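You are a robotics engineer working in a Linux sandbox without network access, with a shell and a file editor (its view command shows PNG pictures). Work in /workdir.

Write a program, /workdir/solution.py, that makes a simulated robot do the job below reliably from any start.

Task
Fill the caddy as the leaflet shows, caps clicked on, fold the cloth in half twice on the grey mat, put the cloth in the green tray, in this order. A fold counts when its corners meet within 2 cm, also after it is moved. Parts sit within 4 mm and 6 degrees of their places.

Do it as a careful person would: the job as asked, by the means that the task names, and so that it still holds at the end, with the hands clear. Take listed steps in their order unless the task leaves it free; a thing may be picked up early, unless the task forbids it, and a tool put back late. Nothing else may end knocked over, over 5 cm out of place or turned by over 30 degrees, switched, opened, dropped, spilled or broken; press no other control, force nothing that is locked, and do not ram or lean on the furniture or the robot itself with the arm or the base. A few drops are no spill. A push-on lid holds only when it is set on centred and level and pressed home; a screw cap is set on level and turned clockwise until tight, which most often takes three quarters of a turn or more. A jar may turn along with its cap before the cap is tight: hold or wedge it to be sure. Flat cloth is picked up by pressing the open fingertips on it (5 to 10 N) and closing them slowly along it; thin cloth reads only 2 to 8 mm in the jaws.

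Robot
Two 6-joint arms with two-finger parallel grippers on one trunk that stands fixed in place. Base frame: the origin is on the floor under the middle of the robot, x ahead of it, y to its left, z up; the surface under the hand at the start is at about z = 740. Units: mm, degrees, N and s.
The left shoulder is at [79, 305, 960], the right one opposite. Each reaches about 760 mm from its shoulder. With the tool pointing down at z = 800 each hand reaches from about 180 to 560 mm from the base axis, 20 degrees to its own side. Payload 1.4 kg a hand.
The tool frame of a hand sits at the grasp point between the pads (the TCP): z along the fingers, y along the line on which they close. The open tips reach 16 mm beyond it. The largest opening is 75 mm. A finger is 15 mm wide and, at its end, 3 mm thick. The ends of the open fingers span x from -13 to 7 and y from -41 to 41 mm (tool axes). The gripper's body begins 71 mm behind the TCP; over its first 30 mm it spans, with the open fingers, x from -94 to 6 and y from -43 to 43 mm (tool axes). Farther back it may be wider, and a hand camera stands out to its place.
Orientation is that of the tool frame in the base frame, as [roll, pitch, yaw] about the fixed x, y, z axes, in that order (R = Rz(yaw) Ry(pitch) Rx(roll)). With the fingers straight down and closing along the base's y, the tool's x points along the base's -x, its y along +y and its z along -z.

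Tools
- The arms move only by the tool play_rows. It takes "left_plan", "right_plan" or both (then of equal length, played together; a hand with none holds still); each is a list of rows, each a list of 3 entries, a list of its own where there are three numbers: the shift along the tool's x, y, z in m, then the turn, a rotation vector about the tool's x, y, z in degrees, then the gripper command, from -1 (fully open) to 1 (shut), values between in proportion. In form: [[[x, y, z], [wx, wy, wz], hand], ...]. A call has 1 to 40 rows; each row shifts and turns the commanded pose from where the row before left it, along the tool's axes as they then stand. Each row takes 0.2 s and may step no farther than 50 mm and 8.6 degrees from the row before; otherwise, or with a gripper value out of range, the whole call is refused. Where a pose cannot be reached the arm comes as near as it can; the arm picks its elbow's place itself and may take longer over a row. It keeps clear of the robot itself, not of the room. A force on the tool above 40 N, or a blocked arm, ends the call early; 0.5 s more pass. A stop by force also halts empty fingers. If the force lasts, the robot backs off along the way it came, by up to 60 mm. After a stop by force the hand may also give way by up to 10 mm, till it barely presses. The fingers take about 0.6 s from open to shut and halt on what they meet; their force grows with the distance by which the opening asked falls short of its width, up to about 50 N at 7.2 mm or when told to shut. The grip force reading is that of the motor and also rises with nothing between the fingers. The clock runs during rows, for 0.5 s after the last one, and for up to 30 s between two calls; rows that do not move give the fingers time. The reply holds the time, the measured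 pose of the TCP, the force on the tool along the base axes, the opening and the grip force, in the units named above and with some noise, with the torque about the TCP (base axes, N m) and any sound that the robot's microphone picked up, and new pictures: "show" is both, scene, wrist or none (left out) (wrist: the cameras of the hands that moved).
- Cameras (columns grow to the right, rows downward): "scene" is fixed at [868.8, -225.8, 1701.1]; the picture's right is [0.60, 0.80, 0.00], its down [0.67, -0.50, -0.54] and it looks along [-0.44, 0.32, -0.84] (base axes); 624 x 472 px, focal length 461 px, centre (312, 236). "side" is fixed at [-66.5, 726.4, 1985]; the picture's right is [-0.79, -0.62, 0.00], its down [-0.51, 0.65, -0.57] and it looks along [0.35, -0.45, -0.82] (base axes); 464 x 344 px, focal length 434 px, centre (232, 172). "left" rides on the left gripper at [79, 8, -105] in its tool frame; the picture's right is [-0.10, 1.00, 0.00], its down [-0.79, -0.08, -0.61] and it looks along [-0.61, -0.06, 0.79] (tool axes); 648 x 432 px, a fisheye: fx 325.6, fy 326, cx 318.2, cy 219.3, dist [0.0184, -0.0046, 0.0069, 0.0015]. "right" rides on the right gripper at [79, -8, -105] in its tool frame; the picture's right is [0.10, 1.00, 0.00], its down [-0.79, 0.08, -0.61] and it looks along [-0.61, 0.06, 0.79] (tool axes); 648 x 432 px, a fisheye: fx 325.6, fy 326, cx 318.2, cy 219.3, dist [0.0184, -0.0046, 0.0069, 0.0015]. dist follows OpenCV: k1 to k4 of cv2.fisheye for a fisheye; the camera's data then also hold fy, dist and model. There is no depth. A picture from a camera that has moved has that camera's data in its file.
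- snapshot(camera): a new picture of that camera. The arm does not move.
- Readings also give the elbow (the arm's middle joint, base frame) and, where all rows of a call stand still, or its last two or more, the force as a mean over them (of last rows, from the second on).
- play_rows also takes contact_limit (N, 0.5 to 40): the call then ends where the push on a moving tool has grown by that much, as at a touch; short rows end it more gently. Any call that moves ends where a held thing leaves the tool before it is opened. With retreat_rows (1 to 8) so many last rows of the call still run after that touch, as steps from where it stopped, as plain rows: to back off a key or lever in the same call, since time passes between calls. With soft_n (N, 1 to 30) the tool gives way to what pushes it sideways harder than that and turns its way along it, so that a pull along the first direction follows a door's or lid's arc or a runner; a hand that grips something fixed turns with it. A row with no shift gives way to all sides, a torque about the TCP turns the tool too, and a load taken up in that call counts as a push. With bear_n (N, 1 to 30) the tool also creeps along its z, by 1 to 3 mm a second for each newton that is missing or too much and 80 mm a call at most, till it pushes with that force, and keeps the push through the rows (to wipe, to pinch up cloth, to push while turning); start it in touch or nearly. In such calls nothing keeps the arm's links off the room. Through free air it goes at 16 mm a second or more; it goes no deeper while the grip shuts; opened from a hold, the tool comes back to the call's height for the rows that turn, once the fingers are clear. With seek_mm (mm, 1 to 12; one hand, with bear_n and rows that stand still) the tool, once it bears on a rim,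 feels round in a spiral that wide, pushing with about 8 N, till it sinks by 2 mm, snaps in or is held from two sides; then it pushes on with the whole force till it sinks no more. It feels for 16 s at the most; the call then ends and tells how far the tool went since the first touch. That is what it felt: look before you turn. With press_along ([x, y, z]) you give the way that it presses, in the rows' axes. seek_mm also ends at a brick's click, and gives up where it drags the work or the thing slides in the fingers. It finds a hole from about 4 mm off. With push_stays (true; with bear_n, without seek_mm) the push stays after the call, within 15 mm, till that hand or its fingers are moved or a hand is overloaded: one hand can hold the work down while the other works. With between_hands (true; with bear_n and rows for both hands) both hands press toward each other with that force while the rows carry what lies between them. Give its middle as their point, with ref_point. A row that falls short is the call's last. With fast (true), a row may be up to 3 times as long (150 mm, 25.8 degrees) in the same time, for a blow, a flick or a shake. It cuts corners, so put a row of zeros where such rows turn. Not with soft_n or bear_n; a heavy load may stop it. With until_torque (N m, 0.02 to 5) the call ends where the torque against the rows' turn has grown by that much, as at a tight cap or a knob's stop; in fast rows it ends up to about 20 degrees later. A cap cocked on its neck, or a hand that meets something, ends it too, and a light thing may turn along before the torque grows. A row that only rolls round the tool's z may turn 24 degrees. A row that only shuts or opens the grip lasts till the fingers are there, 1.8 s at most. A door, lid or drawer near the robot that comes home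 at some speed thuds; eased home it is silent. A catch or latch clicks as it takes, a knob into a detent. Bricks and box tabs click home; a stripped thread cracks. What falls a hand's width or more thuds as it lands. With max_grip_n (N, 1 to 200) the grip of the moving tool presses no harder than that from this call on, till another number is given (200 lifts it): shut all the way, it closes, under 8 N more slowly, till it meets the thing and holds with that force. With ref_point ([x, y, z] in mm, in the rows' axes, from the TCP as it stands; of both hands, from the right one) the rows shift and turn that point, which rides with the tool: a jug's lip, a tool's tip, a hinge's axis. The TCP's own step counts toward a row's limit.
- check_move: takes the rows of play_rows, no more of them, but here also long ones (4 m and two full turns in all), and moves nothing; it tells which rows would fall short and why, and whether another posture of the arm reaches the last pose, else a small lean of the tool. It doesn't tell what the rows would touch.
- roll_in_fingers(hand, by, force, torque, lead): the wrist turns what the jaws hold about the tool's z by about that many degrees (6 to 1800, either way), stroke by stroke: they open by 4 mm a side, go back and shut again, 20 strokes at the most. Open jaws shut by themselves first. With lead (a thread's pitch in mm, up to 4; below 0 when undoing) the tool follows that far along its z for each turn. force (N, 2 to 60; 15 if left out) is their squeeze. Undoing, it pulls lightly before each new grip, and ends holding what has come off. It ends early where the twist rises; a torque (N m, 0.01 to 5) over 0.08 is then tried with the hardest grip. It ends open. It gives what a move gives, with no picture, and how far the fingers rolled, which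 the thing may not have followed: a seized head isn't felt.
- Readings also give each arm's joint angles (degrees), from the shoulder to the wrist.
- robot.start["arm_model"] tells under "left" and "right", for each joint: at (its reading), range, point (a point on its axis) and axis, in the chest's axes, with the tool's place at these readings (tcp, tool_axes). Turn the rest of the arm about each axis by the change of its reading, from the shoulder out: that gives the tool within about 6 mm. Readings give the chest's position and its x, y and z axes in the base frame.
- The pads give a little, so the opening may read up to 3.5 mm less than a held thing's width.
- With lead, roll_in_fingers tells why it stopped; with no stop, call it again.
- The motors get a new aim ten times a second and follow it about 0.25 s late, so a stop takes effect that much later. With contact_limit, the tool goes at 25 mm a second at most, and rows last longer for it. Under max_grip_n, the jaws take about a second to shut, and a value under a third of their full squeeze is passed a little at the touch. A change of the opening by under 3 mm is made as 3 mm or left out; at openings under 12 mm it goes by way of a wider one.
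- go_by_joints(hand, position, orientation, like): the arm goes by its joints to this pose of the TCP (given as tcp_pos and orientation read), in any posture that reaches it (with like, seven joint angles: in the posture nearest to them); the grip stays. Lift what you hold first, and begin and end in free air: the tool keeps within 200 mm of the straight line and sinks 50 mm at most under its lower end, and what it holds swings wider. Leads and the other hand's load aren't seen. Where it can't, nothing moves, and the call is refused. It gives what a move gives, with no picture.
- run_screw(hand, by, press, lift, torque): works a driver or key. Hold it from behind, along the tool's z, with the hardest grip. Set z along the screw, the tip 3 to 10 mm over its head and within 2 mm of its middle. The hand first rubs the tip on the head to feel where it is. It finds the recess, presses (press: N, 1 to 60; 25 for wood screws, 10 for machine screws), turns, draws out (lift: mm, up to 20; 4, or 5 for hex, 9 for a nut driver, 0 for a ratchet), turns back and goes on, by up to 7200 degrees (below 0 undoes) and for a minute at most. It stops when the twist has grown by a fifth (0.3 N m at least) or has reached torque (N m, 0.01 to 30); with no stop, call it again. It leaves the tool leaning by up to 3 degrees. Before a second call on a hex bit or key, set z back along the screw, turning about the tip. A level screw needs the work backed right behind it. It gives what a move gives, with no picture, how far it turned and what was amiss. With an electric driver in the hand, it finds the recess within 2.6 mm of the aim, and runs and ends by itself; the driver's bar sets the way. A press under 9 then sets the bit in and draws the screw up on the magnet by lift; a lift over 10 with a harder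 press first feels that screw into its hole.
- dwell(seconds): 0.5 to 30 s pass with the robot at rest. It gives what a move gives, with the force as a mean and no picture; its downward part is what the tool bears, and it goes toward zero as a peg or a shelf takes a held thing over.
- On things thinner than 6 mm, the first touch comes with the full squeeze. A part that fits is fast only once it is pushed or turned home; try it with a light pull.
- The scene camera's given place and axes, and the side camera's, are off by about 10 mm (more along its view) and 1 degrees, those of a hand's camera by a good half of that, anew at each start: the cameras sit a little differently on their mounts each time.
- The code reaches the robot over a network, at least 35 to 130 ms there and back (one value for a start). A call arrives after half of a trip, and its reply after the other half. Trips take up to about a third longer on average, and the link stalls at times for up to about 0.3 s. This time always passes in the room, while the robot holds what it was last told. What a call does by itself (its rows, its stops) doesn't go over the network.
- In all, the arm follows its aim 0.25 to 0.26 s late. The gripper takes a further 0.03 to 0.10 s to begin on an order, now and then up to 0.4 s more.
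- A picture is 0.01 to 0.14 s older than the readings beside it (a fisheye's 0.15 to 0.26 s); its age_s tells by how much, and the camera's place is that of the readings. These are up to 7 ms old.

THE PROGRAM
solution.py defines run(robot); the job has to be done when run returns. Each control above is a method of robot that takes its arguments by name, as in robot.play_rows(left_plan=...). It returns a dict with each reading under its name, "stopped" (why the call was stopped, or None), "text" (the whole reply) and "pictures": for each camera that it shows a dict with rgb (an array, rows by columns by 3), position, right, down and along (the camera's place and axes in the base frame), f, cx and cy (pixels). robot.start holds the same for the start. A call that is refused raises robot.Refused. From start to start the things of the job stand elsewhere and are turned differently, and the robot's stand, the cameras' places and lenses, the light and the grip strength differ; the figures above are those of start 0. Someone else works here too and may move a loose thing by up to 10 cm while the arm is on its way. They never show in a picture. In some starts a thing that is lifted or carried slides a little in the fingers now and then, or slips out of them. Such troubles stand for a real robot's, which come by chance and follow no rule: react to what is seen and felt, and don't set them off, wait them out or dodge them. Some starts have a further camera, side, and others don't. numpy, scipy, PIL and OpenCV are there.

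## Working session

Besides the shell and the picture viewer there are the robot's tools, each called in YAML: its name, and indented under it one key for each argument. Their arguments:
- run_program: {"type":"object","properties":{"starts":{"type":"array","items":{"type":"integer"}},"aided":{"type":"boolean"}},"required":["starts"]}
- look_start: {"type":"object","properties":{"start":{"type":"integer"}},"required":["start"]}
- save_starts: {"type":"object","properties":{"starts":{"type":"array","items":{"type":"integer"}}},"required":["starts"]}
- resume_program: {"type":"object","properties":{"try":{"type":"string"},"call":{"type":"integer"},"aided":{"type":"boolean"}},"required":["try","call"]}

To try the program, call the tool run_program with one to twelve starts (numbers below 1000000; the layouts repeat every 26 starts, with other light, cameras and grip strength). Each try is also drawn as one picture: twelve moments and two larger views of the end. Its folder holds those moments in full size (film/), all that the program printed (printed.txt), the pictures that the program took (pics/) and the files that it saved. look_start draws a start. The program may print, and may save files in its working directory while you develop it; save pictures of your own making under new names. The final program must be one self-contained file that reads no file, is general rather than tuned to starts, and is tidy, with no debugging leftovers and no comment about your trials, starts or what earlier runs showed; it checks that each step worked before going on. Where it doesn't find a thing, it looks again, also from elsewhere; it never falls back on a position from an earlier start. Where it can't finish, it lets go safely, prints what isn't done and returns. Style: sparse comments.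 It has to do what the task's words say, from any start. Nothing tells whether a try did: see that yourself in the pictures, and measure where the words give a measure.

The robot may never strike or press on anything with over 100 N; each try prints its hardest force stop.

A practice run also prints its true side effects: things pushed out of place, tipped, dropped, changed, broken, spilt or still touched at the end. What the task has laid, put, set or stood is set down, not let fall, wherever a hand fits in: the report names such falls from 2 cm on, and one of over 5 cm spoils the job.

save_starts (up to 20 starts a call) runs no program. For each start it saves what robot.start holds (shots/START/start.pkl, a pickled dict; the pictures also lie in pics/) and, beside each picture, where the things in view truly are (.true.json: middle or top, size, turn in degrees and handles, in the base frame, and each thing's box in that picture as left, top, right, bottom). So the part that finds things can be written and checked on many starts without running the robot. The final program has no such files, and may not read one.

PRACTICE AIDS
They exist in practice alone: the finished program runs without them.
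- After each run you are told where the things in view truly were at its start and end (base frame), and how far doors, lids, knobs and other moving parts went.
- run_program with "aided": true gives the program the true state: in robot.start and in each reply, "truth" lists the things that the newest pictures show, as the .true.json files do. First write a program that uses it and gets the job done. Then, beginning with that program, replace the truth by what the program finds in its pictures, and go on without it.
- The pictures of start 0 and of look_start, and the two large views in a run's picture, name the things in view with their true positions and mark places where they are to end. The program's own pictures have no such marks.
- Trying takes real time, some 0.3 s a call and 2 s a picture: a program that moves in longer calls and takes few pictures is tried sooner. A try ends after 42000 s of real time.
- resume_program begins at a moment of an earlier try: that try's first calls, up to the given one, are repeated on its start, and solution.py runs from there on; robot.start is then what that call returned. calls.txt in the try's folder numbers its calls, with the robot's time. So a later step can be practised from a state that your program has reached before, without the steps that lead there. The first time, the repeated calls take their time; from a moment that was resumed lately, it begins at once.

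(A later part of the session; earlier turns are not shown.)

```bash
cd /workdir && cat cad.py | head -30; cat off.py | head -60; for r in 164_start49 164_start1025 147_start11; do ./lg.sh $r '^eraser 0|BRING eraser' 22 90; done
```

```text
# cad.py RUN : true offsets of the parts in the caddy's frame at the end (aided runs)
from off import *
for d in sorted(glob.glob(f'runs/{sys.argv[1]}_start*')):
    T={}
    for n,_,_,r in load(d+'/log.pkl'):
        if len(sys.argv)>2 and n>int(sys.argv[2]): break
        for t in r.get('truth') or []: T[t['name']]=t
    c=T['marker caddy'];P=flat(*c['centre'][:2],740,c['yaw']).inv();s=''
    for name,seat in [(i+' marker',HOLES[i]) for i in INKS]+[('board eraser',POCKET),('board spray bottle',RING)]:
        m=P.carry(np.array([T[name]['centre']],float))[0]-seat; s+=' %.1f,%.1f/%s'%(m[0],m[1],T[name].get('tilt')) if norm(m[:2])<20 else ' -'
    print(d.split('start')[1],s)
from lib import *
import pickle,glob,sys,time
from mont import mont
import camlib
np.set_printoptions(precision=2,suppress=True,linewidth=170)
def load(f):
    f=open(f,'rb');L=[]
    while True:
        try:L.append(pickle.load(f))
        except EOFError:return L
def start_of(d):
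    st=load(d+'/log.pkl')[0][3]
    for p in st['pictures'].values(): p['rgb']=cv2.imdecode(p['png'],1)
    return st
def survey(d,side,sel=slice(None)):
    arm=Arm(side,start_of(d));V=[]
    for s,q,o,rgb in pickle.load(open(d+'/survey.pkl','rb'))[0]:
        if s==side: arm.q,arm.opening=q,o;V.append(View(arm,rgb))
    return arm,V[sel]
def cal(s,side='left'): return pickle.load(open(f'tmp/cal_{s}_{side}.pkl','rb'))
def to_world(mat,T):
    m=T['grey mat']['top'];return mat*flat(m[0],m[1],MAT).inv()
def bench(run,tag='cal',cls=None):
    f=sorted(glob.glob(f'/workdir/runs/{run}/ck_*_{tag}_*.pkl'),key=lambda f:int(f.split('ck_')[1].split('_')[0]))[-1]
    cls=cls or globals().get('Job') or Survey
    b=cls.__new__(cls);b.__dict__.update(undump(f));return b
def ortho(views,x0,x1,y0,y1,step,z=742):
    g=Map(x0,x1,y0,y1,step);L=g.layers(views,z)
    im=np.stack([consensus(L[...,k]) for k in (2,1,0)],-1)
    return np.ascontiguousarray(np.uint8(np.clip(im[::-1,::-1]*220,0,255))),lambda p:(int((y1-p[1])/step),int((x1-p[0])/step))
def replay(run,b,call):
    """puts the bench in its state at a look of a run; returns the view"""
    d=f'/workdir/runs/{run}';L=[(n,r) for n,name,kw,r in load(d+'/log.pkl') if name!='start' and r['pictures']]
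    side=[c for n,r in L if n==call for c in r['pictures']][0];k=[n for n,r in L if side in r['pictures']].index(call)
    f=sorted(glob.glob(f'{d}/pics/*_{side}.png'),key=lambda f:int(f.split('/')[-1].split('_')[0]));f=f[len(f)-sum(side in r['pictures'] for n,r in L)+k]
    arm=getattr(b,side);arm.read(dict(L)[call])
    if glob.glob(d+'/states.pkl'):
        n,_,A,T,b.true_cloth=[s for s in load(d+'/states.pkl') if s[0]==call][0];by={t.name:t for t in b.things}
        for a,(q,o,held,hold) in zip(b.arms,A): a.q,a.opening,a.held,a.hold=q,o,by.get(held),hold and Pose(*hold)
        for name,(p,R,base) in T.items(): by[name].pose,by[name].base=Pose(p,R),by.get(base)
    return View(arm,cv2.imread(f)[...,::-1].copy())
eraser 0 364; refit eraser 0.99 moved [-0.6 0.2 -0.2] err [-1.2 1.4 0.4] tilt 0; take left tilt 18 q5 13 q6 -42 cost 28 True; refit eraser 0.92 moved [0.7 -0.9 0.2] err [-0.4 0.5 0.6] tilt 0; gripped 49.7 of 44.5 miss [3.6 0.6 3.4]; STUCK the eraser was missed 374;eraser 1 374; refit eraser 0.93 moved [6.8 -6.7 1.5] err [0.1 1.2 -0.4] tilt 0; take left tilt 17 q5 13 q6 -42 cost 31 True; refit eraser 0.95 moved [0.5 -0.6 0.7] err [0.5 0.6 0.4] tilt 0; gripped 49.7 of 44.5 miss [2.2 2.1 -0.8]; STUCK the eraser was missed 388;eraser 2 388; refit eraser 0.26 moved [2 -2.4 0.3] err [-5.6 6.1 1.8] tilt 0; refit eraser 0.93 moved [-0.1 -1.2 0.3] err [-1.5 -0.7 1.4] tilt 0; take left tilt 37 q5 5 q6 -7 cost 32 True; refit eraser 0.93 moved [0.7 1 -0.8] err [-0.8 0.3 0.6] tilt 0; gripped 47.6 of 44.5 miss [-0.2 0.4 -0.6]; put cost 16 left tilt 38 q5 38 q6 -107; slid? 0.19 -> 0.21; hold 0.19 [-1.2 -0.1 -0.2] [-0 -0.1 -0.1] 47.6; refit caddy -1.00 moved [0 0 0] err [-0.7 -0 -0.5] tilt 0; refit caddy 0.84 moved [0.8 -1.1 -0.6] err [0.1 -1.1 -1.1] tilt 0;
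eraser 0 397; refit eraser 1.00 moved [0 -0.2 0.5] err [-0.5 0.7 0.9] tilt 0; take left tilt 26 q5 21 q6 -74 cost 31 True; refit eraser 1.00 moved [-0.5 -0.5 -0.3] err [-1 0.2 0.6] tilt 0; gripped 47.2 of 44.5 miss [0.2 -1.5 1]; put cost 13 left tilt 26 q5 24 q6 -89; slid? 0.26 -> 0.47; hold 0.26 [0.1 -0 0.4] [-0.2 -0 -0.6] 47.1; refit caddy 0.71 moved [-0.2 -1.3 0.4] err [-0.4 -0.5 0.2] tilt 0; slid? 0.27 -> 0.57; hold 0.27 [-0.2 0.5 -0] [-0.1 0.4 -0.5] 47.1; unmoved? 0.65 / 0.64 [0 -0 0.1]; refit caddy 0.65 moved [0.1 -0 0.1] err [-0.3 -0.5 0.3] tilt 0; miss [1 -1.1 -6.2] skew 0.4; slid? 0.46 -> 0.62; hold 0.62 [-0 0 0] [0 0 0] 47.1; unmoved? 0.61 / 0.61 [0.1 0.2 0.3]; refit caddy 0.61 moved [0.2 0.2 0.2] err [-0.1 -0.3 0.6] tilt 0; miss [-0.3 1.7 -2.9] skew 2.5; slid? 0.58 -> 0.56; hold 0.58 [0.1 -0.1 0.2] [-0.1 -0.4 -0.2] 47.1; refit caddy 0.71 moved [-0 -0.6 -0.3] err [-0.1 -0.9 0.3] tilt 0; miss [-0.1 -0.2 0.2] skew 0.6;
eraser 0 378; refit eraser 1.00 moved [-1.1 -1 0.5] err [-1.2 -0.2 0.6] tilt 0; take left tilt 21 q5 15 q6 -74 cost 36 True; refit eraser 0.94 moved [0.1 1.2 0.1] err [-1.1 0.9 0.7] tilt 0; gripped 47.2 of 44.5 miss [-0.7 -0.8 -1.7]; put cost 13 left tilt 21 q5 18 q6 -89; slid? 0.50 -> 0.60; hold 0.50 [-0.9 1.4 0.4] [-0.6 1 -1.8] 46.9; refit caddy 0.90 moved [-0.3 -1.8 0.6] err [-0.9 -0.1 -0.8] tilt 0; slid? 0.56 -> 0.55; hold 0.56 [0.2 2.2 -0.2] [-0.3 1.8 -1.3] 46.9; refit caddy 0.85 moved [-0.3 0.7 0.7] err [-1.2 0.6 -0.1] tilt 0; miss [0.6 2.3 -2.3] skew 1.5; slid? 0.37 -> 0.51; hold 0.37 [0.3 1.8 -0] [-0.4 1.2 -1.3] 46.9; refit caddy 0.84 moved [-0.1 0.1 0.2] err [-1.3 0.7 0.2] tilt 0; miss [-0.3 0.7 -0.2] skew 0.2; dip [3.7 -1.5 6.9] 1.0; dip [1.3 -1.3 4.3] 3.6; dip [2 -0.1 2] 5.8; lowered [2.3 -2.4 -0.6];eraser 1 401; refit caddy 0.81 moved [0.1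 -0.9 -0.3] err [-1.3 -0.2 -0.1] tilt 0;
```

```bash
cd /workdir && cat > t103.py <<'E'
from off import *
for run in sys.argv[1:]:
    d='runs/'+run;b=bench(run,'survey');L=load(d+'/log.pkl');S=load(d+'/states.pkl');R={n:r for n,_,_,r in L}
    prev=None
    for n,_,A,T,_ in S:
        q,o,held,hold=A[0]
        if held!='eraser':
            prev=(n,Pose(*T['eraser'][:2])) if 'eraser' in T else None; k=0; continue
        k+=1
        if k>2: continue
        hold=Pose(*hold);b.left.read(R[n]);P=b.left.tool()*hold
        t=[t for t in R[n]['truth'] if 'eraser' in t['name']]
        g=[m for m,nm,kw,r in L if m>prev[0] and 'max_grip_n' in kw][0];b.left.read(R[g]);h0=b.left.tool().inv()*prev[1]
        if (h0.R.T@hold.R)[0,0]<0: h0=h0*flat(0,0,0,180)
        print(run,n,'open',o,'skew(thing axes)',turn_of(hold.R.T@h0.R).round(),'pad at',(hold.inv()*Pose(PAD)).p.round(),'| tilt %.0f yaw %.0f'%(np.degrees(np.arccos(P.R[2,2])),bearing(P.R[:,0])%180),t and (t[0].get('tilt'),t[0]['yaw']%180))
E
python3 t103.py 164_start{49,1025,66} 147_start{1,3,11,14}
```

```text
164_start49 403 open 47.6 skew(thing axes) [-0. -0. 15.] pad at [44.  0. 23.] | tilt 19 yaw 73 (20, 83.0)
164_start49 405 open 47.6 skew(thing axes) [-0. -0. 15.] pad at [44.  0. 23.] | tilt 59 yaw 83 (59, 97.0)
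164_start49 456 open 44.4 skew(thing axes) [0. 0. 0.] pad at [ 0.  0. 23.] | tilt 17 yaw 83 (16, 83.0)
164_start49 458 open 44.4 skew(thing axes) [ 0.  0. -0.] pad at [ 0. -0. 23.] | tilt 11 yaw 89 (11, 89.0)
164_start1025 410 open 47.1 skew(thing axes) [10. -1. 15.] pad at [15.  0. 23.] | tilt 26 yaw 107 (18, 109.0)
164_start1025 412 open 47.1 skew(thing axes) [10. -1. 15.] pad at [15.  0. 23.] | tilt 11 yaw 92 (2, 94.0)
164_start66 343 open 49.0 skew(thing axes) [-19.  -2. -15.] pad at [15.  0. 23.] | tilt 21 yaw 83 (8, 78.0)
164_start66 345 open 49.0 skew(thing axes) [-19.  -2. -15.] pad at [15.  0. 23.] | tilt 15 yaw 93 (2, 89.0)
164_start66 520 open 44.9 skew(thing axes) [  0.  -0. -15.] pad at [16.  0. 23.] | tilt 2 yaw 104 (1, 102.0)
164_start66 540 open 44.5 skew(thing axes) [ 0.  0. -1.] pad at [ 0.  0. 23.] | tilt 20 yaw 107 (20, 106.0)
164_start66 542 open 44.5 skew(thing axes) [ 0.  1. -1.] pad at [-1. -0. 22.] | tilt 12 yaw 94 (12, 94.0)
147_start1 822 open 46.4 skew(thing axes) [-10.  -1. -15.] pad at [-1.  0. 23.] | tilt 43 yaw 34 (48, 25.0)
147_start1 824 open 46.4 skew(thing axes) [ -5.  -0. -11.] pad at [ 3.  1. 21.] | tilt 16 yaw 12 (17, 6.0)
147_start3 356 open 46.2 skew(thing axes) [-10.  -1. -15.] pad at [-1.  0. 23.] | tilt 70 yaw 64 (72, 63.0)
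147_start3 358 open 46.2 skew(thing axes) [ -4.   4. -12.] pad at [-1. -0. 20.] | tilt 17 yaw 9 (18, 8.0)
147_start11 388 open 46.9 skew(thing axes) [11. -1. 15.] pad at [-0.  0. 23.] | tilt 24 yaw 116 (19, 119.0)
147_start11 390 open 46.9 skew(thing axes) [10. -2. 13.] pad at [-1. -1. 23.] | tilt 11 yaw 90 (1, 91.0)
147_start14 335 open 46.2 skew(thing axes) [-10.  -1. -14.] pad at [44.  0. 23.] | tilt 41 yaw 90 (40, 87.0)
147_start14 337 open 46.2 skew(thing axes) [-10.  -1. -14.] pad at [44.  0. 23.] | tilt 53 yaw 93 (50, 90.0)
147_start14 457 open 44.5 skew(thing axes) [ 0. -0.  0.] pad at [-0.  0. 23.] | tilt 20 yaw 89 (20, 89.0)
147_start14 459 open 44.5 skew(thing axes) [-0.  0.  0.] pad at [-1. -1. 22.] | tilt 10 yaw 93 (10, 93.0)
```

```bash
cd /workdir && grep -a -A200 'checkpoint 481' runs/164_start66/out.txt | grep -av unmoved | sed -E 's/ +/ /g; s/\[ /[/g; s/ \]/]/g; s/ tilt None//; s/moved \[[^]]*\] //' | cut -c1-100 | tr '\n' ';'; python3 - <<'E'
import glob,cv2,numpy as np
from mont import mont
F=[f for f in sorted(glob.glob('runs/164_start66/c_*')) if 478<=int(f.split('/')[-1].split('_')[1])]
print(len(F));F=[f for f in F if 'put' not in f][:12]
ims=[cv2.resize(cv2.imread(f),(432,288)) for f in F]
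mont(ims,4,'tmp/a.png',1,[f.split('/')[-1] for f in F])
E
```

```text
checkpoint 481 bottle;eraser 0 481; refit caddy 0.53 err [0.7 0.5 -0.] tilt 0; seated? [-4.4 1.2 8.] tilt 7.5 eraser 0.93 err [4.8 5.5 -8.] tilt 0; refit caddy 0.46 err [0.8 1. -0.2] tilt 0; seated? [-12.1 -2.7 19.9] tilt 17.9 eraser 0.69 err [-2.8 1.9 3.7] tilt 0; refit caddy 0.59 err [0.7 0.2 -0.2] tilt 0; seated? [3.7 -2.7 13.9] tilt 3.2 eraser 0.76 err [12.9 1.3 -2.3] tilt 0; refit eraser 0.69 err [7.8 5.3 -17.] tilt 0; STUCK no hand can bring the eraser to its place 489;eraser 1 490; refit caddy 0.57 err [0.7 0.4 -0.] tilt 0; seated? [3.9 0.9 3.9] tilt 3.1 eraser 0.68 err [13.1 5.2 -12.1] tilt 0; refit caddy 0.47 err [0.6 0.6 -0.1] tilt 0; seated? [-7.2 -2.7 13.4] tilt 3.1 eraser 0.88 err [2. 1.6 -2.7] tilt 0; refit caddy 0.42 err [0.4 0.1 0.] tilt 0; seated? [-7.7 4. 19.] tilt 15.9 eraser 0.58 err [1.2 7.9 3.1] tilt 0; refit eraser 0.56 err [8.2 5.1 -16.3] tilt 0; refit eraser 0.82 err [-0.3 3.1 -3.2] tilt 0; STUCK no hand can bring the eraser to its place 500;eraser 2 501; refit eraser 0.65 err [0.4 0.9 -1.3] tilt 0; STUCK no hand can bring the eraser to its place 503;eraser 3 504; refit eraser 0.75 err [-0.1 1.1 -0.6] tilt 0; STUCK no hand can bring the eraser to its place 506;eraser 4 507; refit eraser 0.70 err [-0.3 1. 0.] tilt 0; STUCK no hand can bring the eraser to its place 509;eraser 5 510; refit eraser 0.83 err [-0.8 1. 0.5] tilt 0; take left tilt 43 q5 -44 q6 -76 cost 73 False; refit eraser 0.76 err [-0.7 2.7 1.3] tilt 0; gripped 44.9 of 44.5 miss [-2. 1.3 0.7]; hold 0.70 [4.9 1.2 0.6] [-0.9 0.4 1.1] 44.9; put cost 21 left tilt 42 q5 36 q6 63; lowered [1.6 1.2 3.];eraser 6 526; refit eraser 0.97 err [0.1 -0.1 1.1] tilt 0; take left tilt 12 q5 9 q6 88 cost 16 True; refit eraser 1.00 err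 [1. -0.6 0.9] tilt 0; gripped 44.5 of 44.5 miss [0. -0.8 1.9]; put cost 11 left tilt 17 q5 -17 q6 -80; hold 0.97 [-0.5 0.2 -1.] [-0. -0.6 0.1] 44.5; refit caddy 0.71 err [0.3 1.4 -0.] tilt 0; hold 0.95 [0.5 -0.3 -1.1] [-0. -1.4 0.3] 44.5; refit caddy 0.68 err [0.1 1.4 -0.] tilt 0; miss [-0. 0.2 -5.9] skew 0.8; slid? 0.59 -> 0.95; hold 0.95 [0. 0. -0.] [0. 0. 0.] 44.5; refit caddy 0.75 err [0.1 2.7 0.6] tilt 0; miss [-0.8 3.4 -3.9] skew 1.8; hold 0.82 [-1.8 0.3 0.4] [0.1 0.7 0.] 44.5; refit caddy 0.76 err [0.3 0.6 0.1] tilt 0; miss [0.3 -3.8 -0.1] skew 0.8; hold 0.84 [0.3 -0.2 -0.5] [0.1 0.7 -0.3] 44.5; refit caddy 0.63 err [0.1 0.5 0.] tilt 0; miss [-1.3 1.9 -2.] skew 0.7; hold 0.88 [-0.3 -0.4 -0.4] [0.1 1.4 0.] 44.5; refit caddy 0.75 err [0.3 0.2 0.2] tilt 0; miss [-1.7 -1. -0.5] skew 1.3; dip [5.6 1. 9.9] -0.3; dip [5.5 1.6 10.4] -0.6; dip [5.4 1.5 9.9] -0.1; dip [3.4 -3.6 3.6] 6.1; lowered [3.8 -3.1 4.4]; lowered [3.6 -3.1 4.2];eraser 7 569; refit caddy 0.70 err [-0.4 -1.3 1.4] tilt 0; seated? [-0.6 -0.4 7.6] tilt 19.7 eraser 0.89 err [-0.4 0.1 0.3] tilt 19; refit caddy 0.76 err [-0.6 1.7 0.7] tilt 0; seated? [1.1 -2.2 7.7] tilt 4.8 eraser 0.62 err [0.9 1.2 -0.3] tilt 19; refit caddy 0.46 err [-0.1 1.2 0.9] tilt 0; seated? [-2. -0.3 6.2] tilt 10.5 eraser 0.84 err [-1.7 2.5 -1.6] tilt 19; refit eraser 0.76 err [-0.4 3.6 1.2] tilt 19; STUCK no hand can bring the eraser to its place 577;STUCK the eraser is not in its place fill place;19
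```

View /workdir/tmp/a.png

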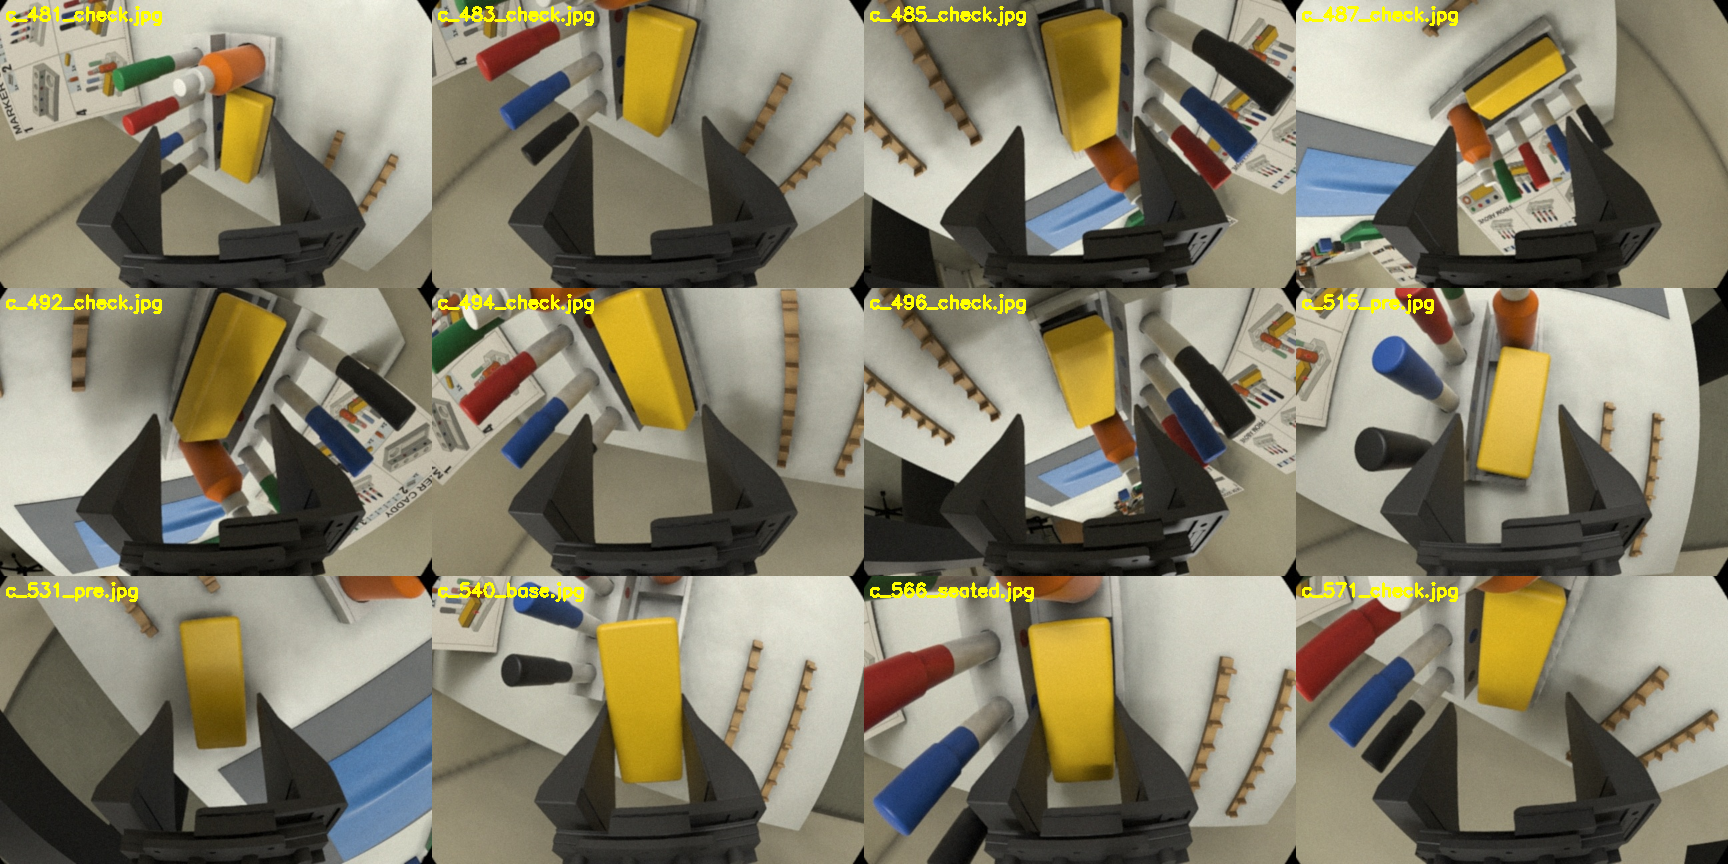

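```bash
cd /workdir && grep -a -E 'red cap|STUCK|BRING|stand' runs/164_start48/out.txt | sed -E 's/ +/ /g; s/\[ /[/g; s/ \]/]/g; s/ tilt None//' | cut -c1-100 | tr '\n' ';'; grep -a -E -i 'red cap|red marker cap|someone|moved' runs/164_start48/text.txt | cut -c1-300 | head -5; python3 - <<'E'
from off import *
T=None
for n,_,_,r in load('runs/164_start48/log.pkl'):
    for t in r.get('truth') or []:
        if 'red' in t['name'] and 'cap' in t['name'] or 'caddy' in t['name'] and 'leaf' not in t['name']:
            k=(t['name'],tuple(np.round(np.array(t['centre'])/4)*4))
            T=T or {}
            if T.get(t['name'])!=k: print(n,t['name'],t['centre'],t.get('yaw'))
            T[t['name']]=k
E
grep -a -h 'seated?.*eraser' runs/1[2-6]*/out.txt | awk '{for(i=1;i<=NF;i++) if($i=="eraser") printf "%s ",$(i+1)}'
```

```text
BRING red cap 80; refit red cap -1.00 moved [0. 0. 0.] err [-0.1 0.7 0.3] tilt 90; refit red cap 1.00 moved [-1.2 -4.7 0.1] err [-1.3 -4. 0.4] tilt 90; refit red cap -1.00 moved [0. 0. 0.] err [-1.3 -4. 0.4] tilt 90; refit red cap 0.97 moved [1.6 4.1 0.1] err [0.3 0.1 0.5] tilt 90; refit red cap -1.00 moved [0. 0. 0.] err [0.3 0.1 0.5] tilt 90; STUCK the red cap has moved 91;BRING red cap 92; refit red cap 1.00 moved [-0.3 0.8 0.] err [0. 0.9 0.6] tilt 90; refit red cap -1.00 moved [0. 0. 0.] err [0. 0.9 0.6] tilt 90; STUCK the red cap has moved 97;BRING red cap 98; refit red cap 1.00 moved [0.6 -3.1 0.] err [0.7 -2.2 0.6] tilt 90; refit red cap 1.00 moved [-1.4 2.2 -0.1] err [-0.7 0. 0.5] tilt 90; refit red cap 0.97 moved [0.7 0.1 0.2] err [-0. 0.1 0.7] tilt 90; refit red cap -1.00 moved [0. 0. 0.] err [-0. 0.1 0.7] tilt 90; STUCK the red cap has moved 107;BRING red cap 108; refit red cap -1.00 moved [0. 0. 0.] err [-0. 0.1 0.7] tilt 90; refit red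 cap 0.40 moved [12.1 -6.1 0.9] err [38.5 17.5 2.7] tilt 90; refit red cap 0.13 moved [-2.9 -1. 0.] err [23.5 22.6 1.8] tilt 90; refit red cap -1.00 moved [0. 0. 0.] err [0. -0.8 0.4] tilt 90; refit red cap 0.25 moved [2.4 2.7 -0.1] err [-304.3 32.7 7.8] tilt 90; STUCK the red cap was not found 178;red cap 0 329; refit red cap 0.31 moved [7.2 4.2 -0.1] err [-299.5 34.2 7.8] tilt 90; refit red cap 0.21 moved [-6.7 -1.7 0.1] err [-313.4 28.3 7.9] tilt 90; refit red cap 0.26 moved [-2.1 -8.8 -0.] err [-308.8 21.2 7.8] tilt 90; refit red cap 0.23 moved [0.2 -7.3 0.1] err [84.4 -15.1 19.4] tilt 90; refit red cap -1.00 moved [0. 0. 0.] err [0. 1.7 -0.5] tilt 90; refit red cap 0.13 moved [-1.9 -1.6 -0.1] err [44.9 234.4 3.8] tilt 90; STUCK the red cap was not found 401;red cap 1 402; refit red cap 0.29 moved [0.3 2.9 0.1] err [47.2 238.8 4.] tilt 90; refit red cap 0.31 moved [2. -1.1 -0.1] err [48.9 234.8 3.8] tilt 90; refit red cap 0.13 moved [2.9 -0.1 0.1] err [49.8 235.9 4.] tilt 90; refit red cap 0.63 moved [-3.1 10.9 -0.] err [132. -154.5 12.1] tilt 90; STUCK no hand can bring the red cap to its place 420;red cap 2 420; refit red cap 0.27 moved [-11.4 8. -0.4] err [120.6 -146.5 11.8] tilt 90; refit red cap 0.65 moved [8.3 14.5 0.3] err [140.3 -140. 12.5] tilt 90; STUCK no hand can bring the red cap to its place 424;red cap 3 424; refit red cap 0.26 moved [1.7 2. 0.1] err [142. -138. 12.5] tilt 90; refit red cap 1.00 moved [-0.9 0.3 -0.] err [0.2 1. -0.3] tilt 90; STUCK no hand can bring the red cap to its place 428;STUCK the red cap is not in its place fill place;0 marker caddy [589.0, 200.0, 763.0] -90.0
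0 red marker cap [674.0, 239.0, 750.0] 13.0
0.88 0.77 0.93 0.80 0.89 0.88 0.92 0.95 0.89 0.88 0.95 0.90 0.79 0.82 0.88 0.62 0.77 0.85 0.88 0.89 0.97 1.00 0.95 1.00 0.97 0.95 0.90 0.53 0.94 0.93 0.86 0.96 0.93 0.97 0.92 0.88 0.95 0.95 0.88 0.92 0.65 0.57 0.66 0.60 0.23 0.36 0.60 0.88 0.93 0.98 0.88 0.95 0.98 0.93 1.00 0.81 0.95 0.85 0.67 0.93 0.69 0.76 0.68 0.88 0.58 0.89 0.62 0.84 0.72 0.80 0.98 0.77 0.89 0.77 0.72 0.80 0.86 0.68 0.78 0.59 0.93 0.93 0.81 0.86 0.89 0.90 0.87 
```

```bash
cd /workdir && sed -n 1,82p src/h_survey.py; sed -n 95,110p src/h_survey.py; cat src/e_calib.py
```

```text
def spot_cloth(picture):
    """Rough place of the cloth in a picture of a fixed camera."""
    red, green, blue = np.moveaxis(picture['rgb'] / np.percentile(picture['rgb'].min(2) + 1., 95), -1, 0)
    count, _, stats, centres = cv2.connectedComponentsWithStats(np.uint8((blue > 1.5 * red) & (blue > 1.1 * green) & (blue > .33)))
    if count < 2 or stats[1:, 4].max() < (picture['f'] / 15) ** 2:
        return None
    u, v = (centres[1 + stats[1:, 4].argmax()] - [picture['cx'], picture['cy']]) / picture['f']
    ray = np.array(picture['along']) + u * np.array(picture['right']) + v * np.array(picture['down'])
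    return picture['position'] + ray * (MAT - picture['position'][2]) / ray[2]


class Survey(Motion):
    """Calibrates the arms and keeps track of what is on the table."""

    def outlooks(self, arm, centre, count, scatter=140.):
        """Joint angles, unlike one another, at which the hand's camera looks down on a part of the table."""
        draw = lambda low, high: self.chance.uniform(low, high, 8000)
        tools = Pose(np.c_[draw(260, 620), centre[1] + draw(-260, 260), draw(925, 1060)], aim(draw(-70, 70), draw(-20, 45), draw(-25, 25)))
        q, eye, ray = arm.joints(tools), (tools * arm.mount).p, tools.R @ unit([-.45, 0, .9])
        miss = norm((eye + ray * ((TABLE - eye[:, 2:]) / ray[:, 2:]) - centre)[:, :2])
        good = np.nonzero((slack(q) > 6) & (ray[:, 2] < -.4) & (q[:, 1] > -25))[0]
        good = good[np.argsort(miss[good])][:600]
        good = good[gap(self.obstacles(arm) + self.other(arm).solids(), arm.balls(q[good], OPEN, arm.load())) > 25]
        q = q[good[:max(np.sum(miss[good] < scatter), 3 * count)]]
        picked = [0]
        while len(picked) < min(count, len(q)):
            picked.append(int(norm((q[:, None] - q[picked]) * [1.5, 1, 1, 1, 1.5, .7]).min(1).argmax()))
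        return list(q[picked]) if len(q) else []

    def tour(self, arm, centre, count, scatter=140.):
        self.park(self.other(arm))
        stops, views = self.outlooks(arm, centre, count, scatter), []
        while stops:
            self.travel(arm, stops.pop(int(np.argmin([norm(q - arm.q) for q in stops]))))
            views.append(self.look(arm))
        return views

    def calibrate(self):
        self.fixtures = [box(170, 2000, -2000, 2000, 0, 875)]
        self.park(self.right)
        self.park(self.left)
        cameras = [name for name in ('scene', 'side') if name in self.robot.start['pictures']]
        spots = (spot_cloth(self.robot.snapshot(camera=name)['pictures'][name]) for name in cameras * 2)
        middle = next((spot for spot in spots if spot is not None), None)
        if middle is None:
            raise Stuck('the cloth was not found')
        self.fixtures += [box(765, 2000, -2000, 2000, 0, 2000), box(-2000, 2000, middle[1] + 710, 2000, 0, 2000)]
        self.mat, self.views, self.landmarks = None, {}, []
        for arm, side in ((self.left, 230), (self.right, -120)):
            for attempt in range(3):
                self.views[arm] = self.tour(arm, middle + [40, side, 0], 18 + 4 * attempt, 160)
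                calibration = Calibration(arm, self.views[arm])
                try:
                    self.mat = calibration.solve(self.mat)
                    break
                except Stuck:
                    calibration.undo()
            else:
                raise Stuck(f'the {arm.side} camera could not be calibrated')
            self.landmarks += list(calibration.landmarks())

    def on_mat(self, x, y, z=0.):
        return self.mat.carry(np.array([[x, y, z]], float))[0]

    def locate(self, thing, views, quorum=.6):
        """Searches the views for a thing, and again in case most of them have it hidden; tells whether it was found."""
        x, y, _ = self.mat.p
        grid = Map(x - 300, x + 400, y - 560, y + 60, 4) if thing.shape is TRAY else Map(x - 290, x + 310, y - 150, y + 590, 2)
        contents = [other for other in self.things if thing in (other.base, other.base and other.base.base)]
        best, others = (None, .55), self.scenery([thing] + contents)
        for guess in guesses(thing, views, grid, [marker.colour for marker in self.markers if marker.base], quorum):
            middle = (guess * Pose(thing.shape.middle)).p
            near = sorted((view for view in views if view.sees(middle[None])[0]), key=lambda view: norm(view.pose.p - middle))
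            riders = [solid.at(guess * thing.pose.inv()) for other in contents for solid in other.solids()]
            found = fit(thing.shape, guess, near[:6], [10, 10, 3, 1, 1, 10], others=others + riders, about=middle)
            if found[1] > best[1] and gap(others, carry_balls(found[0], thing.shape.balls)) > -6:
                best = found
        if best[0]:
            self.shift(thing, best[0])
            thing.base = None
        return best[0] is not None or quorum > .5 and self.locate(thing, views, .15)

        self.caps = [Thing(ink + ' cap', CAP, ink) for ink in INKS]
        self.things = [self.caddy, self.tray, self.bottle, self.eraser] + self.markers + self.caps
        points = np.array(self.landmarks)
        points = points[(points[:, 2] > TABLE + 20) & (self.mat.inv().carry(points)[:, 0] > MAT_HALF)]
        self.fixtures = [box(-2000, 2000, -2000, 2000, 0, TABLE), box(-2000, 2000, 760, 2000, -800, 1300).at(self.mat)] + boards(points, self.chance)
        for thing in self.things:
            self.locate(thing, self.views[self.right if thing is self.tray else self.left])
        for marker in self.markers:
            if marker.pose:
                level = flat(*marker.pose.p[:2], TABLE, bearing(marker.pose.R[:, 2]))
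                self.fixtures += [box(start, end, -24, 24, 0, 10).at(level) for start, end in RACK_BARS]
def match_features(views):
    """Points seen in three or more views: for each sighting its view, pixel, point and blur."""
    sift = cv2.SIFT_create(1500, contrastThreshold=.015, enable_precise_upscale=True)
    spots, sizes, looks = [], [], []
    for view in views:
        keys, look = sift.detectAndCompute(cv2.cvtColor(view.rgb, cv2.COLOR_RGB2GRAY), cv2.erode(view.clear, np.ones((9, 9))))
        spots.append(np.array([k.pt for k in keys]))
        sizes.append([k.size for k in keys])
        looks.append(np.sqrt(look / look.sum(1, keepdims=True)))
    rays = [view.lens.rays(uv) for view, uv in zip(views, spots)]
    first = np.cumsum([0] + [len(uv) for uv in spots])
    links = []
    for i, j in combinations(range(len(views)), 2):
        normals = unit(np.cross(views[i].pose.p - views[j].pose.p, rays[i] @ views[i].pose.R.T))
        likeness = (looks[i] @ looks[j].T) * (np.abs(normals @ views[j].pose.R @ rays[j].T) < .1)
        a, b = np.arange(len(likeness)), likeness.argmax(1)
        best, mutual = likeness[a, b], likeness.argmax(0)[b] == a
        likeness[a, b] = 0
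        good = mutual & (1 - best < .55 * (1 - likeness.max(1)))
        a, b = a[good], b[good]
        if len(a) >= 15:
            _, agree = cv2.findEssentialMat(rays[i][a, :2] / rays[i][a, 2:], rays[j][b, :2] / rays[j][b, 2:], np.eye(3), cv2.RANSAC, .99, .003)
            if agree is not None and agree.sum() >= 12:
                links.append(np.c_[a + first[i], b + first[j]][agree.ravel() > 0])
    if not links:
        raise Stuck('the pictures have nothing in common')
    links = np.concatenate(links)
    _, point = sparse.csgraph.connected_components(sparse.coo_matrix((np.ones(len(links)), links.T), shape=(first[-1],) * 2), False)
    keep = np.bincount(point)[point] >= 3
    shot = np.repeat(np.arange(len(views)), np.diff(first))
    return shot[keep], np.concatenate(spots)[keep], np.unique(point[keep], return_inverse=True)[1], .25 + .04 * np.concatenate(sizes)[keep]


def block_rows(blocks, columns, width):
    n, height, k = blocks.shape
    rows = np.repeat(np.arange(n * height), k)
    return sparse.csr_matrix((blocks.ravel(), (rows, np.repeat(columns, height, 0).ravel())), shape=(n * height, width))


def find_mat(views):
    grid = Map(120, 950, -650, 500, 6)
    size = lambda x, y: np.maximum(np.abs(x), np.abs(y)) - MAT_HALF
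    pattern = lambda x, y: share(np.abs(size(x, y) - 9) < 9) - share(np.abs(size(x, y) + 9) < 9) - share(size(x, y) < 0)
    found = []
    for z in MAT + np.arange(-36, 37, 9):
        white = consensus(np.clip((grid.layers(views, z).min(-1) - .72) * 8, -1, 1), least=2)
        found.append((*grid.peaks(*grid.search([(white, 300, pattern)], np.arange(-45, 45, 1.5)), 1, 1)[0], z))
    score, x, y, yaw, z = max(found)
    if score < 1.5:
        raise Stuck('the grey mat was not found')
    return flat(x, y, z, yaw)


class Calibration:
    """Bundle adjustment of an arm's joint offsets, camera and stand, from features and the edges of the mat."""

    def __init__(self, arm, views):
        self.arm, self.views, self.given = arm, views, arm.lens.K.copy()
        self.shot, self.uv, self.point, self.blur = match_features(views)
        self.angles = np.array([view.q for view in views])
        self.spread = np.r_[.01, [2.] * 5, [5.] * 3, [.5] * 3, [.5] * 4, [30.] * 3, [3.] * 3, [.05] * self.angles.size]
        self.x = np.zeros(len(self.spread))
        self.stand = Pose()
        self.gather = sparse.csr_matrix((np.ones(len(self.point)), (self.point, np.arange(len(self.point)))))
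        eyes = self.cameras(self.x)[self.shot]
        ray = (eyes.R @ arm.lens.rays(self.uv)[..., None])[..., 0]
        across = np.eye(3) - ray[:, :, None] * ray[:, None, :]
        self.points = np.linalg.solve(self.total(across) + 1e-6 * np.eye(3), self.total(across @ eyes.p[..., None]))[..., 0]

    def total(self, values):
        return (self.gather @ values.reshape(len(self.point), -1)).reshape((-1,) + values.shape[1:])

    def cameras(self, x):
        arm, foot = self.arm, SHOULDER[self.arm.side]
        arm.offsets, arm.lens.K = x[:6].copy(), self.given + x[12:16]
        arm.mount = Pose(MOUNT[arm.side][0] + x[6:9], turn(x[9:12]) @ MOUNT[arm.side][1])
        arm.base = self.stand * Pose(foot + x[16:19], turn(x[19:22])) * Pose(-foot)
        return arm.tool(self.angles + x[22:].reshape(-1, 6)) * arm.mount

    def slopes(self, eyes, shot, points):
        """Pixels of points, their slopes by the point and by the cameras, and the columns of the latter."""
        lens, eyes = self.arm.lens, eyes[shot]
        reach = points - eyes.p
        local = (reach[:, None] @ eyes.R)[:, 0]
        seen = lens.pixels(local)
        by_point = np.stack([(lens.pixels(local + 1e-3 * e) - seen) / 1e-3 for e in np.eye(3)], -1) @ eyes.inv().R
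        by_lens = [((seen - lens.K[2:]) / lens.K[:2])[:, None] * np.eye(2), np.ones((len(seen), 1, 1)) * np.eye(2)]
        columns = np.c_[6 * shot[:, None] + np.arange(6), np.tile(self.angles.size + np.arange(4), (len(seen), 1))]
        return seen, by_point, np.concatenate([-by_point, np.cross(by_point, reach[:, None])] + by_lens, -1), columns

    def mat_terms(self, eyes, mat, reach):
        found = []
        for shot, view in enumerate(self.views):
            outline = placed(rim(rectangle(-MAT_HALF, MAT_HALF, -MAT_HALF, MAT_HALF, 0), 8), mat)
            outline[np.sum((view.pose.p - outline[:, 0]) * outline[:, 2], 1) > 0, 0, 2] = TABLE
            uv, normal, strength = view.edges(outline, reach)
            inner, outer = (sample(view.colour, uv + k * normal) for k in (-3.5, 3.5))
            good = (strength > .05) & (np.ptp(inner, axis=1) < .25 * inner.max(1)) & (outer.min(1) > .55) & (inner.min(1) > .2)
            found.append((np.full(good.sum(), shot), outline[good, 0], uv[good], normal[good]))
        shot, points, uv, normal = map(np.concatenate, zip(*found))
        seen, _, by_eye, columns = self.slopes(eyes, shot, points)
        miss = np.sum((seen - uv) * normal, 1)
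        weight = 1 / (1 + (miss / (.4 * reach)) ** 2) / .7
        self.mat_miss = miss
        return block_rows(weight[:, None, None] * (normal[:, None] @ by_eye), columns, self.angles.size + 4), weight * miss

    def step(self, leeway, mat=None, reach=2):
        moved = [self.cameras(self.x + 1e-4 * e) for e in np.eye(len(self.x))]
        eyes = self.cameras(self.x)
        motion = np.array([np.c_[m.p - eyes.p, np.radians(turn_of(m.R @ eyes.inv().R))].ravel() for m in moved]).T / 1e-4
        motion = np.r_[motion, np.eye(len(self.x))[12:16]]
        seen, by_point, by_eye, columns = self.slopes(eyes, self.shot, self.points[self.point])
        self.miss = norm(seen - self.uv)
        weight = (1 / (1 + (self.miss / (leeway * self.blur)) ** 2) / self.blur)[:, None, None]
        A = block_rows(weight * by_eye, columns, len(motion))
        B = block_rows(weight * by_point, 3 * self.point[:, None] + np.arange(3), self.points.size)
        error = ((seen - self.uv) * weight[:, 0]).ravel()
        self.loose = np.linalg.inv(self.total(weight ** 2 * np.swapaxes(by_point, 1, 2) @ by_point) + 1e-4 * np.eye(3))
        V, W = sparse.bsr_matrix((self.loose, np.arange(len(self.points)), np.arange(len(self.points) + 1))), A.T @ B
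        H, pull = A.T @ A - W @ V @ W.T, A.T @ error - W @ (V @ (B.T @ error))
        if mat:
            C, miss = self.mat_terms(eyes, mat, reach)
            H, pull = H + C.T @ C, pull + C.T @ miss
        self.H = motion.T @ H.toarray() @ motion + np.diag(self.spread ** -2)
        change = -np.linalg.solve(self.H, motion.T @ pull + self.x / self.spread ** 2)
        self.x += change
        self.points -= (V @ (B.T @ error + W.T @ (motion @ change))).reshape(-1, 3)
        self.cameras(self.x)
        for view, q in zip(self.views, self.angles + self.x[22:].reshape(-1, 6)):
            view.q = q
            view.update()

    def solve(self, mat=None):
        """Calibrates the arm. The mat, where another arm has found it, ties both to one frame."""
        whites = np.array([view.white() for view in self.views])
        self.arm.lens.cast = np.median(whites / whites.mean(1, keepdims=True), 0).astype(np.float32)
        self.arm.lens.level = float(np.median(whites.mean(1)))
        for leeway in (40, 20, 10, 6, 4, 3):
            self.step(leeway)
        own = find_mat(self.views)
        mat = mat or Pose([*own.p[:2], MAT], own.R)
        self.stand = mat * flat(0, 0, 0, 90 * round(bearing((mat.inv() * own).R[:, 0]) / 90)) * own.inv()
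        self.points = self.stand.carry(self.points)
        self.step(3)
        for reach in (14, 10, 6, 4, 3, 2, 2):
            self.step(max(reach, 2), mat, reach)
        if np.median(self.miss) > 1 or np.sum(np.abs(self.mat_miss) < 1) < 20 * len(self.views):
            raise Stuck('the pictures do not fit together')
        return mat

    def undo(self):
        self.stand = Pose()
        self.cameras(0 * self.x)

    def landmarks(self):
        return self.points[(np.trace(self.loose, axis1=1, axis2=2) < 4) & (self.total(1. * (self.miss < 1)) >= 3)]
```

```bash
cd /workdir && cat t101.py; time python3 t101.py 164_start1025 2>&1 | cut -c1-200
```

```text
from t91 import *
Lens.level=170.
run=sys.argv[1];b=bench(run,'survey')
arm,V=tour_views(run,'right');V=V[:18]
c=Calibration(arm,V)
step=c.step
def st(leeway,mat=None,reach=2):
    step(leeway,mat,reach)
    if mat: print(reach,'miss %.2f'%np.median(c.miss),'mat',len(c.mat_miss),np.sum(abs(c.mat_miss)<1),'%.2f'%np.median(abs(c.mat_miss)),c.x[16:22].round(1))
c.step=st;fm=lib.find_mat
def f(v):
    m=fm(v);print('own',m.p,bearing(m.R[:,0]));return m
lib.find_mat=f
try: c.solve(b.mat)
except Stuck as e: print(e)
print(b.mat.p,bearing(b.mat.R[:,0]),c.x[:16].round(1),arm.lens.level)
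im,px=ortho(V,200,800,-500,400,1.3)
for p in b.mat.carry(np.array([[x,y,0] for x in(-190,190) for y in(-190,190)],float)): cv2.circle(im,px(p),4,(0,0,255),1)
cv2.imwrite('tmp/a.png',im)
print(np.c_[c.angles.round(),(c.x[22:].reshape(-1,6)*100).round(),np.bincount(c.shot)].astype(int))
print(np.sqrt(np.diag(np.linalg.inv(c.H)))[:22].round(2))
own [498.  22. 769.] 0.0
14 miss 0.25 mat 2148 491 2.18 [40.  23.9  4.2  0.5 -0.9 -0.6]
10 miss 0.33 mat 2139 2044 0.24 [40.8 23.1  2.4  0.5 -1.  -0.5]
6 miss 0.28 mat 2139 2105 0.14 [41.1 23.2  2.4  0.5 -1.  -0.5]
4 miss 0.27 mat 2138 2102 0.13 [41.3 23.2  2.6  0.5 -1.  -0.5]
3 miss 0.26 mat 2138 2100 0.13 [41.4 23.1  2.8  0.4 -0.9 -0.5]
2 miss 0.25 mat 2137 2090 0.13 [41.4 23.   3.3  0.4 -0.9 -0.4]
2 miss 0.24 mat 2125 2045 0.13 [41.2 23.1  4.   0.4 -0.9 -0.5]
[468.   4. 742.] 1.5000000000000002 [-0.   0.6 -4.7 11.1  1.5  0.5 -2.4 -2.1  3.   0.2 -0.3  0.1  0.3  0.4 -0.8 -0.1] 187.5
[[ -20   -3  110   55   23  -42   -1    0   -7  -10   -3    7  102]
 [   2  -24  130   46    5  -51   -3    6   -4  -14   -3    1  157]
 [   4   11   87   80    8  -59   -7  -11  -20  -20    1    5   14]
 [  26   37   59   81  -21  -42    1    2    0   -2   10   12   75]
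 [  57   32   80   78  -24   -7    2    0    5    6   -6   -5   72]
 [  36    7   99   62  -14   17   16    9  -10  -19    7  -14   64]
 [  17   19   89   62   24    1   11   -9  -13  -10    4   -4   79]
 [  27   39   58   73    0   31   -3    5    7    6    6   20  112]
 [  44   50   42   77  -22   66    3   12    5    2    5    6  164]
 [  32   47   39   80    7  102    6    5   27   41   20   17  112]
 [  59   30   70   72  -33  109   -4   15  -10  -19  -18  -23  230]
 [  56    2  114   39  -25   86   11  -20    7   16  -10  -10  248]
 [  32    3  106   57    9   99    5    1   -8   -9   -2   -9   42]
 [  19  -12  127   40    0   39    8  -13   -3   -2   11   -6  199]
 [  -9    4  111   61   28   42   11  -10   -8   -4   10   -8  181]
 [  -6   30   59   81   21   63  -32   -2   -2    0  -13   11   58]
 [   2   49   45   78   26  -27  -33   14   36   46  -12   10  107]
 [ -31   -6  111   80   35 -100   10   -1   -2   -4   -5   -9   77]]
[0.01 0.07 0.15 0.15 0.03 0.48 0.24 1.02 0.43 0.05 0.05 0.48 0.21 0.23 0.32 0.32 0.35 0.33 0.93 0.05 0.05 0.04]
real	0m6.839s
user	0m9.793s
sys	0m0.321s
```

```bash
cd /workdir && cat > t104.py <<'E'
from t91 import *
Lens.level=170.
for run,side in [('164_start1025','right'),('164_start1025','left'),('164_start64','right'),('164_start68','right')]:
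    arm,V=tour_views(run,side);V=V[:18]
    c=Calibration(arm,V);print(run,side,len(c.points))
    for k,leeway in enumerate((40,20,10,6,4,3)+(3,)*24):
        c.step(leeway)
        if k in (0,1,2,5,29): print(k,'miss %.2f'%np.median(c.miss),'out %.2f'%np.mean(c.miss>2),'rms %.3f'%c.x[22:].std(),c.x[1:16].round(1),'z %.0f'%np.median(c.points[:,2]))
E
python3 t104.py; sed -n 1,75p src/a_kin.py | grep -n -A22 'class Chain\|def tool'
```

```text
164_start1025 right 500
0 miss 7.94 out 0.95 rms 0.123 [ 2.  -4.7  9.5  1.3  0.1  0.7 -0.7 -2.3  0.4  0.1  0.  -0.3 -0.9 -1.1 -1.6] z 837
1 miss 2.58 out 0.64 rms 0.122 [ 1.4 -3.6  9.2  1.3  0.   1.1 -0.8 -4.5  0.3 -0.1  0.   0.5  0.5 -0.3 -0.2] z 835
2 miss 0.47 out 0.16 rms 0.126 [ 1.3 -3.6  9.3  1.4  0.   1.2 -0.9 -4.5  0.3 -0.1  0.   0.6  0.7 -0.2 -0.3] z 835
5 miss 0.26 out 0.12 rms 0.113 [ 1.7 -3.2  8.6  1.3  0.   2.1 -1.5 -4.7  0.2 -0.1  0.   0.8  0.8 -0.4 -0.2] z 833
29 miss 0.25 out 0.13 rms 0.110 [ 1.8 -3.   8.3  1.3  0.   2.2 -1.7 -4.3  0.2 -0.1  0.   0.8  0.8 -0.5 -0.2] z 826
164_start1025 left 754
0 miss 5.89 out 0.89 rms 0.102 [-0.  -2.2  0.6 -0.4  1.5 -7.4 -3.9  6.3 -0.1 -0.1  0.2  1.8  0.   1.8 -2. ] z 787
1 miss 0.65 out 0.24 rms 0.063 [-0.  -1.  -0.6 -0.5  1.7 -5.9 -5.9  4.2 -0.1 -0.4  0.2  1.2  0.4  0.3 -0.6] z 788
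2 miss 0.42 out 0.19 rms 0.050 [ 0.1 -0.7 -0.9 -0.5  1.8 -5.1 -6.4  4.   0.  -0.6  0.2  0.8  0.5 -0.5  0. ] z 789
5 miss 0.32 out 0.16 rms 0.043 [ 0.1 -0.6 -1.1 -0.5  1.7 -5.2 -6.4  4.4  0.  -0.6  0.2  0.5  0.2 -0.2  0.1] z 789
29 miss 0.28 out 0.16 rms 0.042 [ 0.1 -0.5 -1.2 -0.5  1.7 -5.3 -6.4  4.4  0.  -0.6  0.2  0.5  0.1 -0.2  0.1] z 789
164_start64 right 734
0 miss 4.35 out 0.87 rms 0.065 [ 0.2  0.7  0.6 -1.1 -3.4 -2.8  2.7  6.5  0.2  0.3 -0.3 -0.1 -0.7  1.8 -2. ] z 832
1 miss 0.73 out 0.18 rms 0.049 [ 0.1  0.6  0.7 -1.3 -3.6 -3.3  1.3  3.9  0.3  0.2 -0.2 -0.6 -1.   0.8 -1.4] z 831
2 miss 0.30 out 0.16 rms 0.047 [ 0.1  0.5  0.9 -1.3 -3.5 -3.7  0.7  2.4  0.4  0.1 -0.2 -0.5 -0.9  0.1 -0.7] z 830
5 miss 0.25 out 0.13 rms 0.040 [ 0.2  0.6  0.7 -1.3 -3.4 -4.3  0.8  2.9  0.4 -0.  -0.2 -0.  -0.3 -0.   0.1] z 831
29 miss 0.23 out 0.13 rms 0.040 [ 0.2  0.6  0.7 -1.3 -3.4 -4.5  0.8  2.9  0.4 -0.  -0.2 -0.  -0.3 -0.1  0.2] z 829
164_start68 right 737
0 miss 10.80 out 0.97 rms 0.101 [ 1.1 -1.6  3.1 -3.8 -0.1  0.8 -3.4 -1.   0.2 -0.5  0.1 -0.4 -1.7 -0.3  1.5] z 836
1 miss 1.48 out 0.30 rms 0.060 [ 0.5 -1.1  3.1 -3.8 -0.3  3.9 -4.2 -0.7  0.3 -0.7  0.1 -0.3 -0.7 -1.   0.6] z 835
2 miss 0.35 out 0.16 rms 0.051 [ 0.3 -0.7  2.9 -3.8 -0.3  4.7 -3.4 -1.7  0.3 -0.7  0.   0.1 -0.2 -0.3  0.4] z 835
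5 miss 0.27 out 0.13 rms 0.049 [ 0.2 -0.6  2.9 -3.8 -0.4  4.9 -2.9 -1.6  0.3 -0.7  0.   0.1 -0.   0.   0.1] z 835
29 miss 0.24 out 0.12 rms 0.049 [ 0.2 -0.6  3.  -3.8 -0.4  5.  -2.8 -1.7  0.3 -0.7  0.   0.1  0.   0.1  0.1] z 836
```

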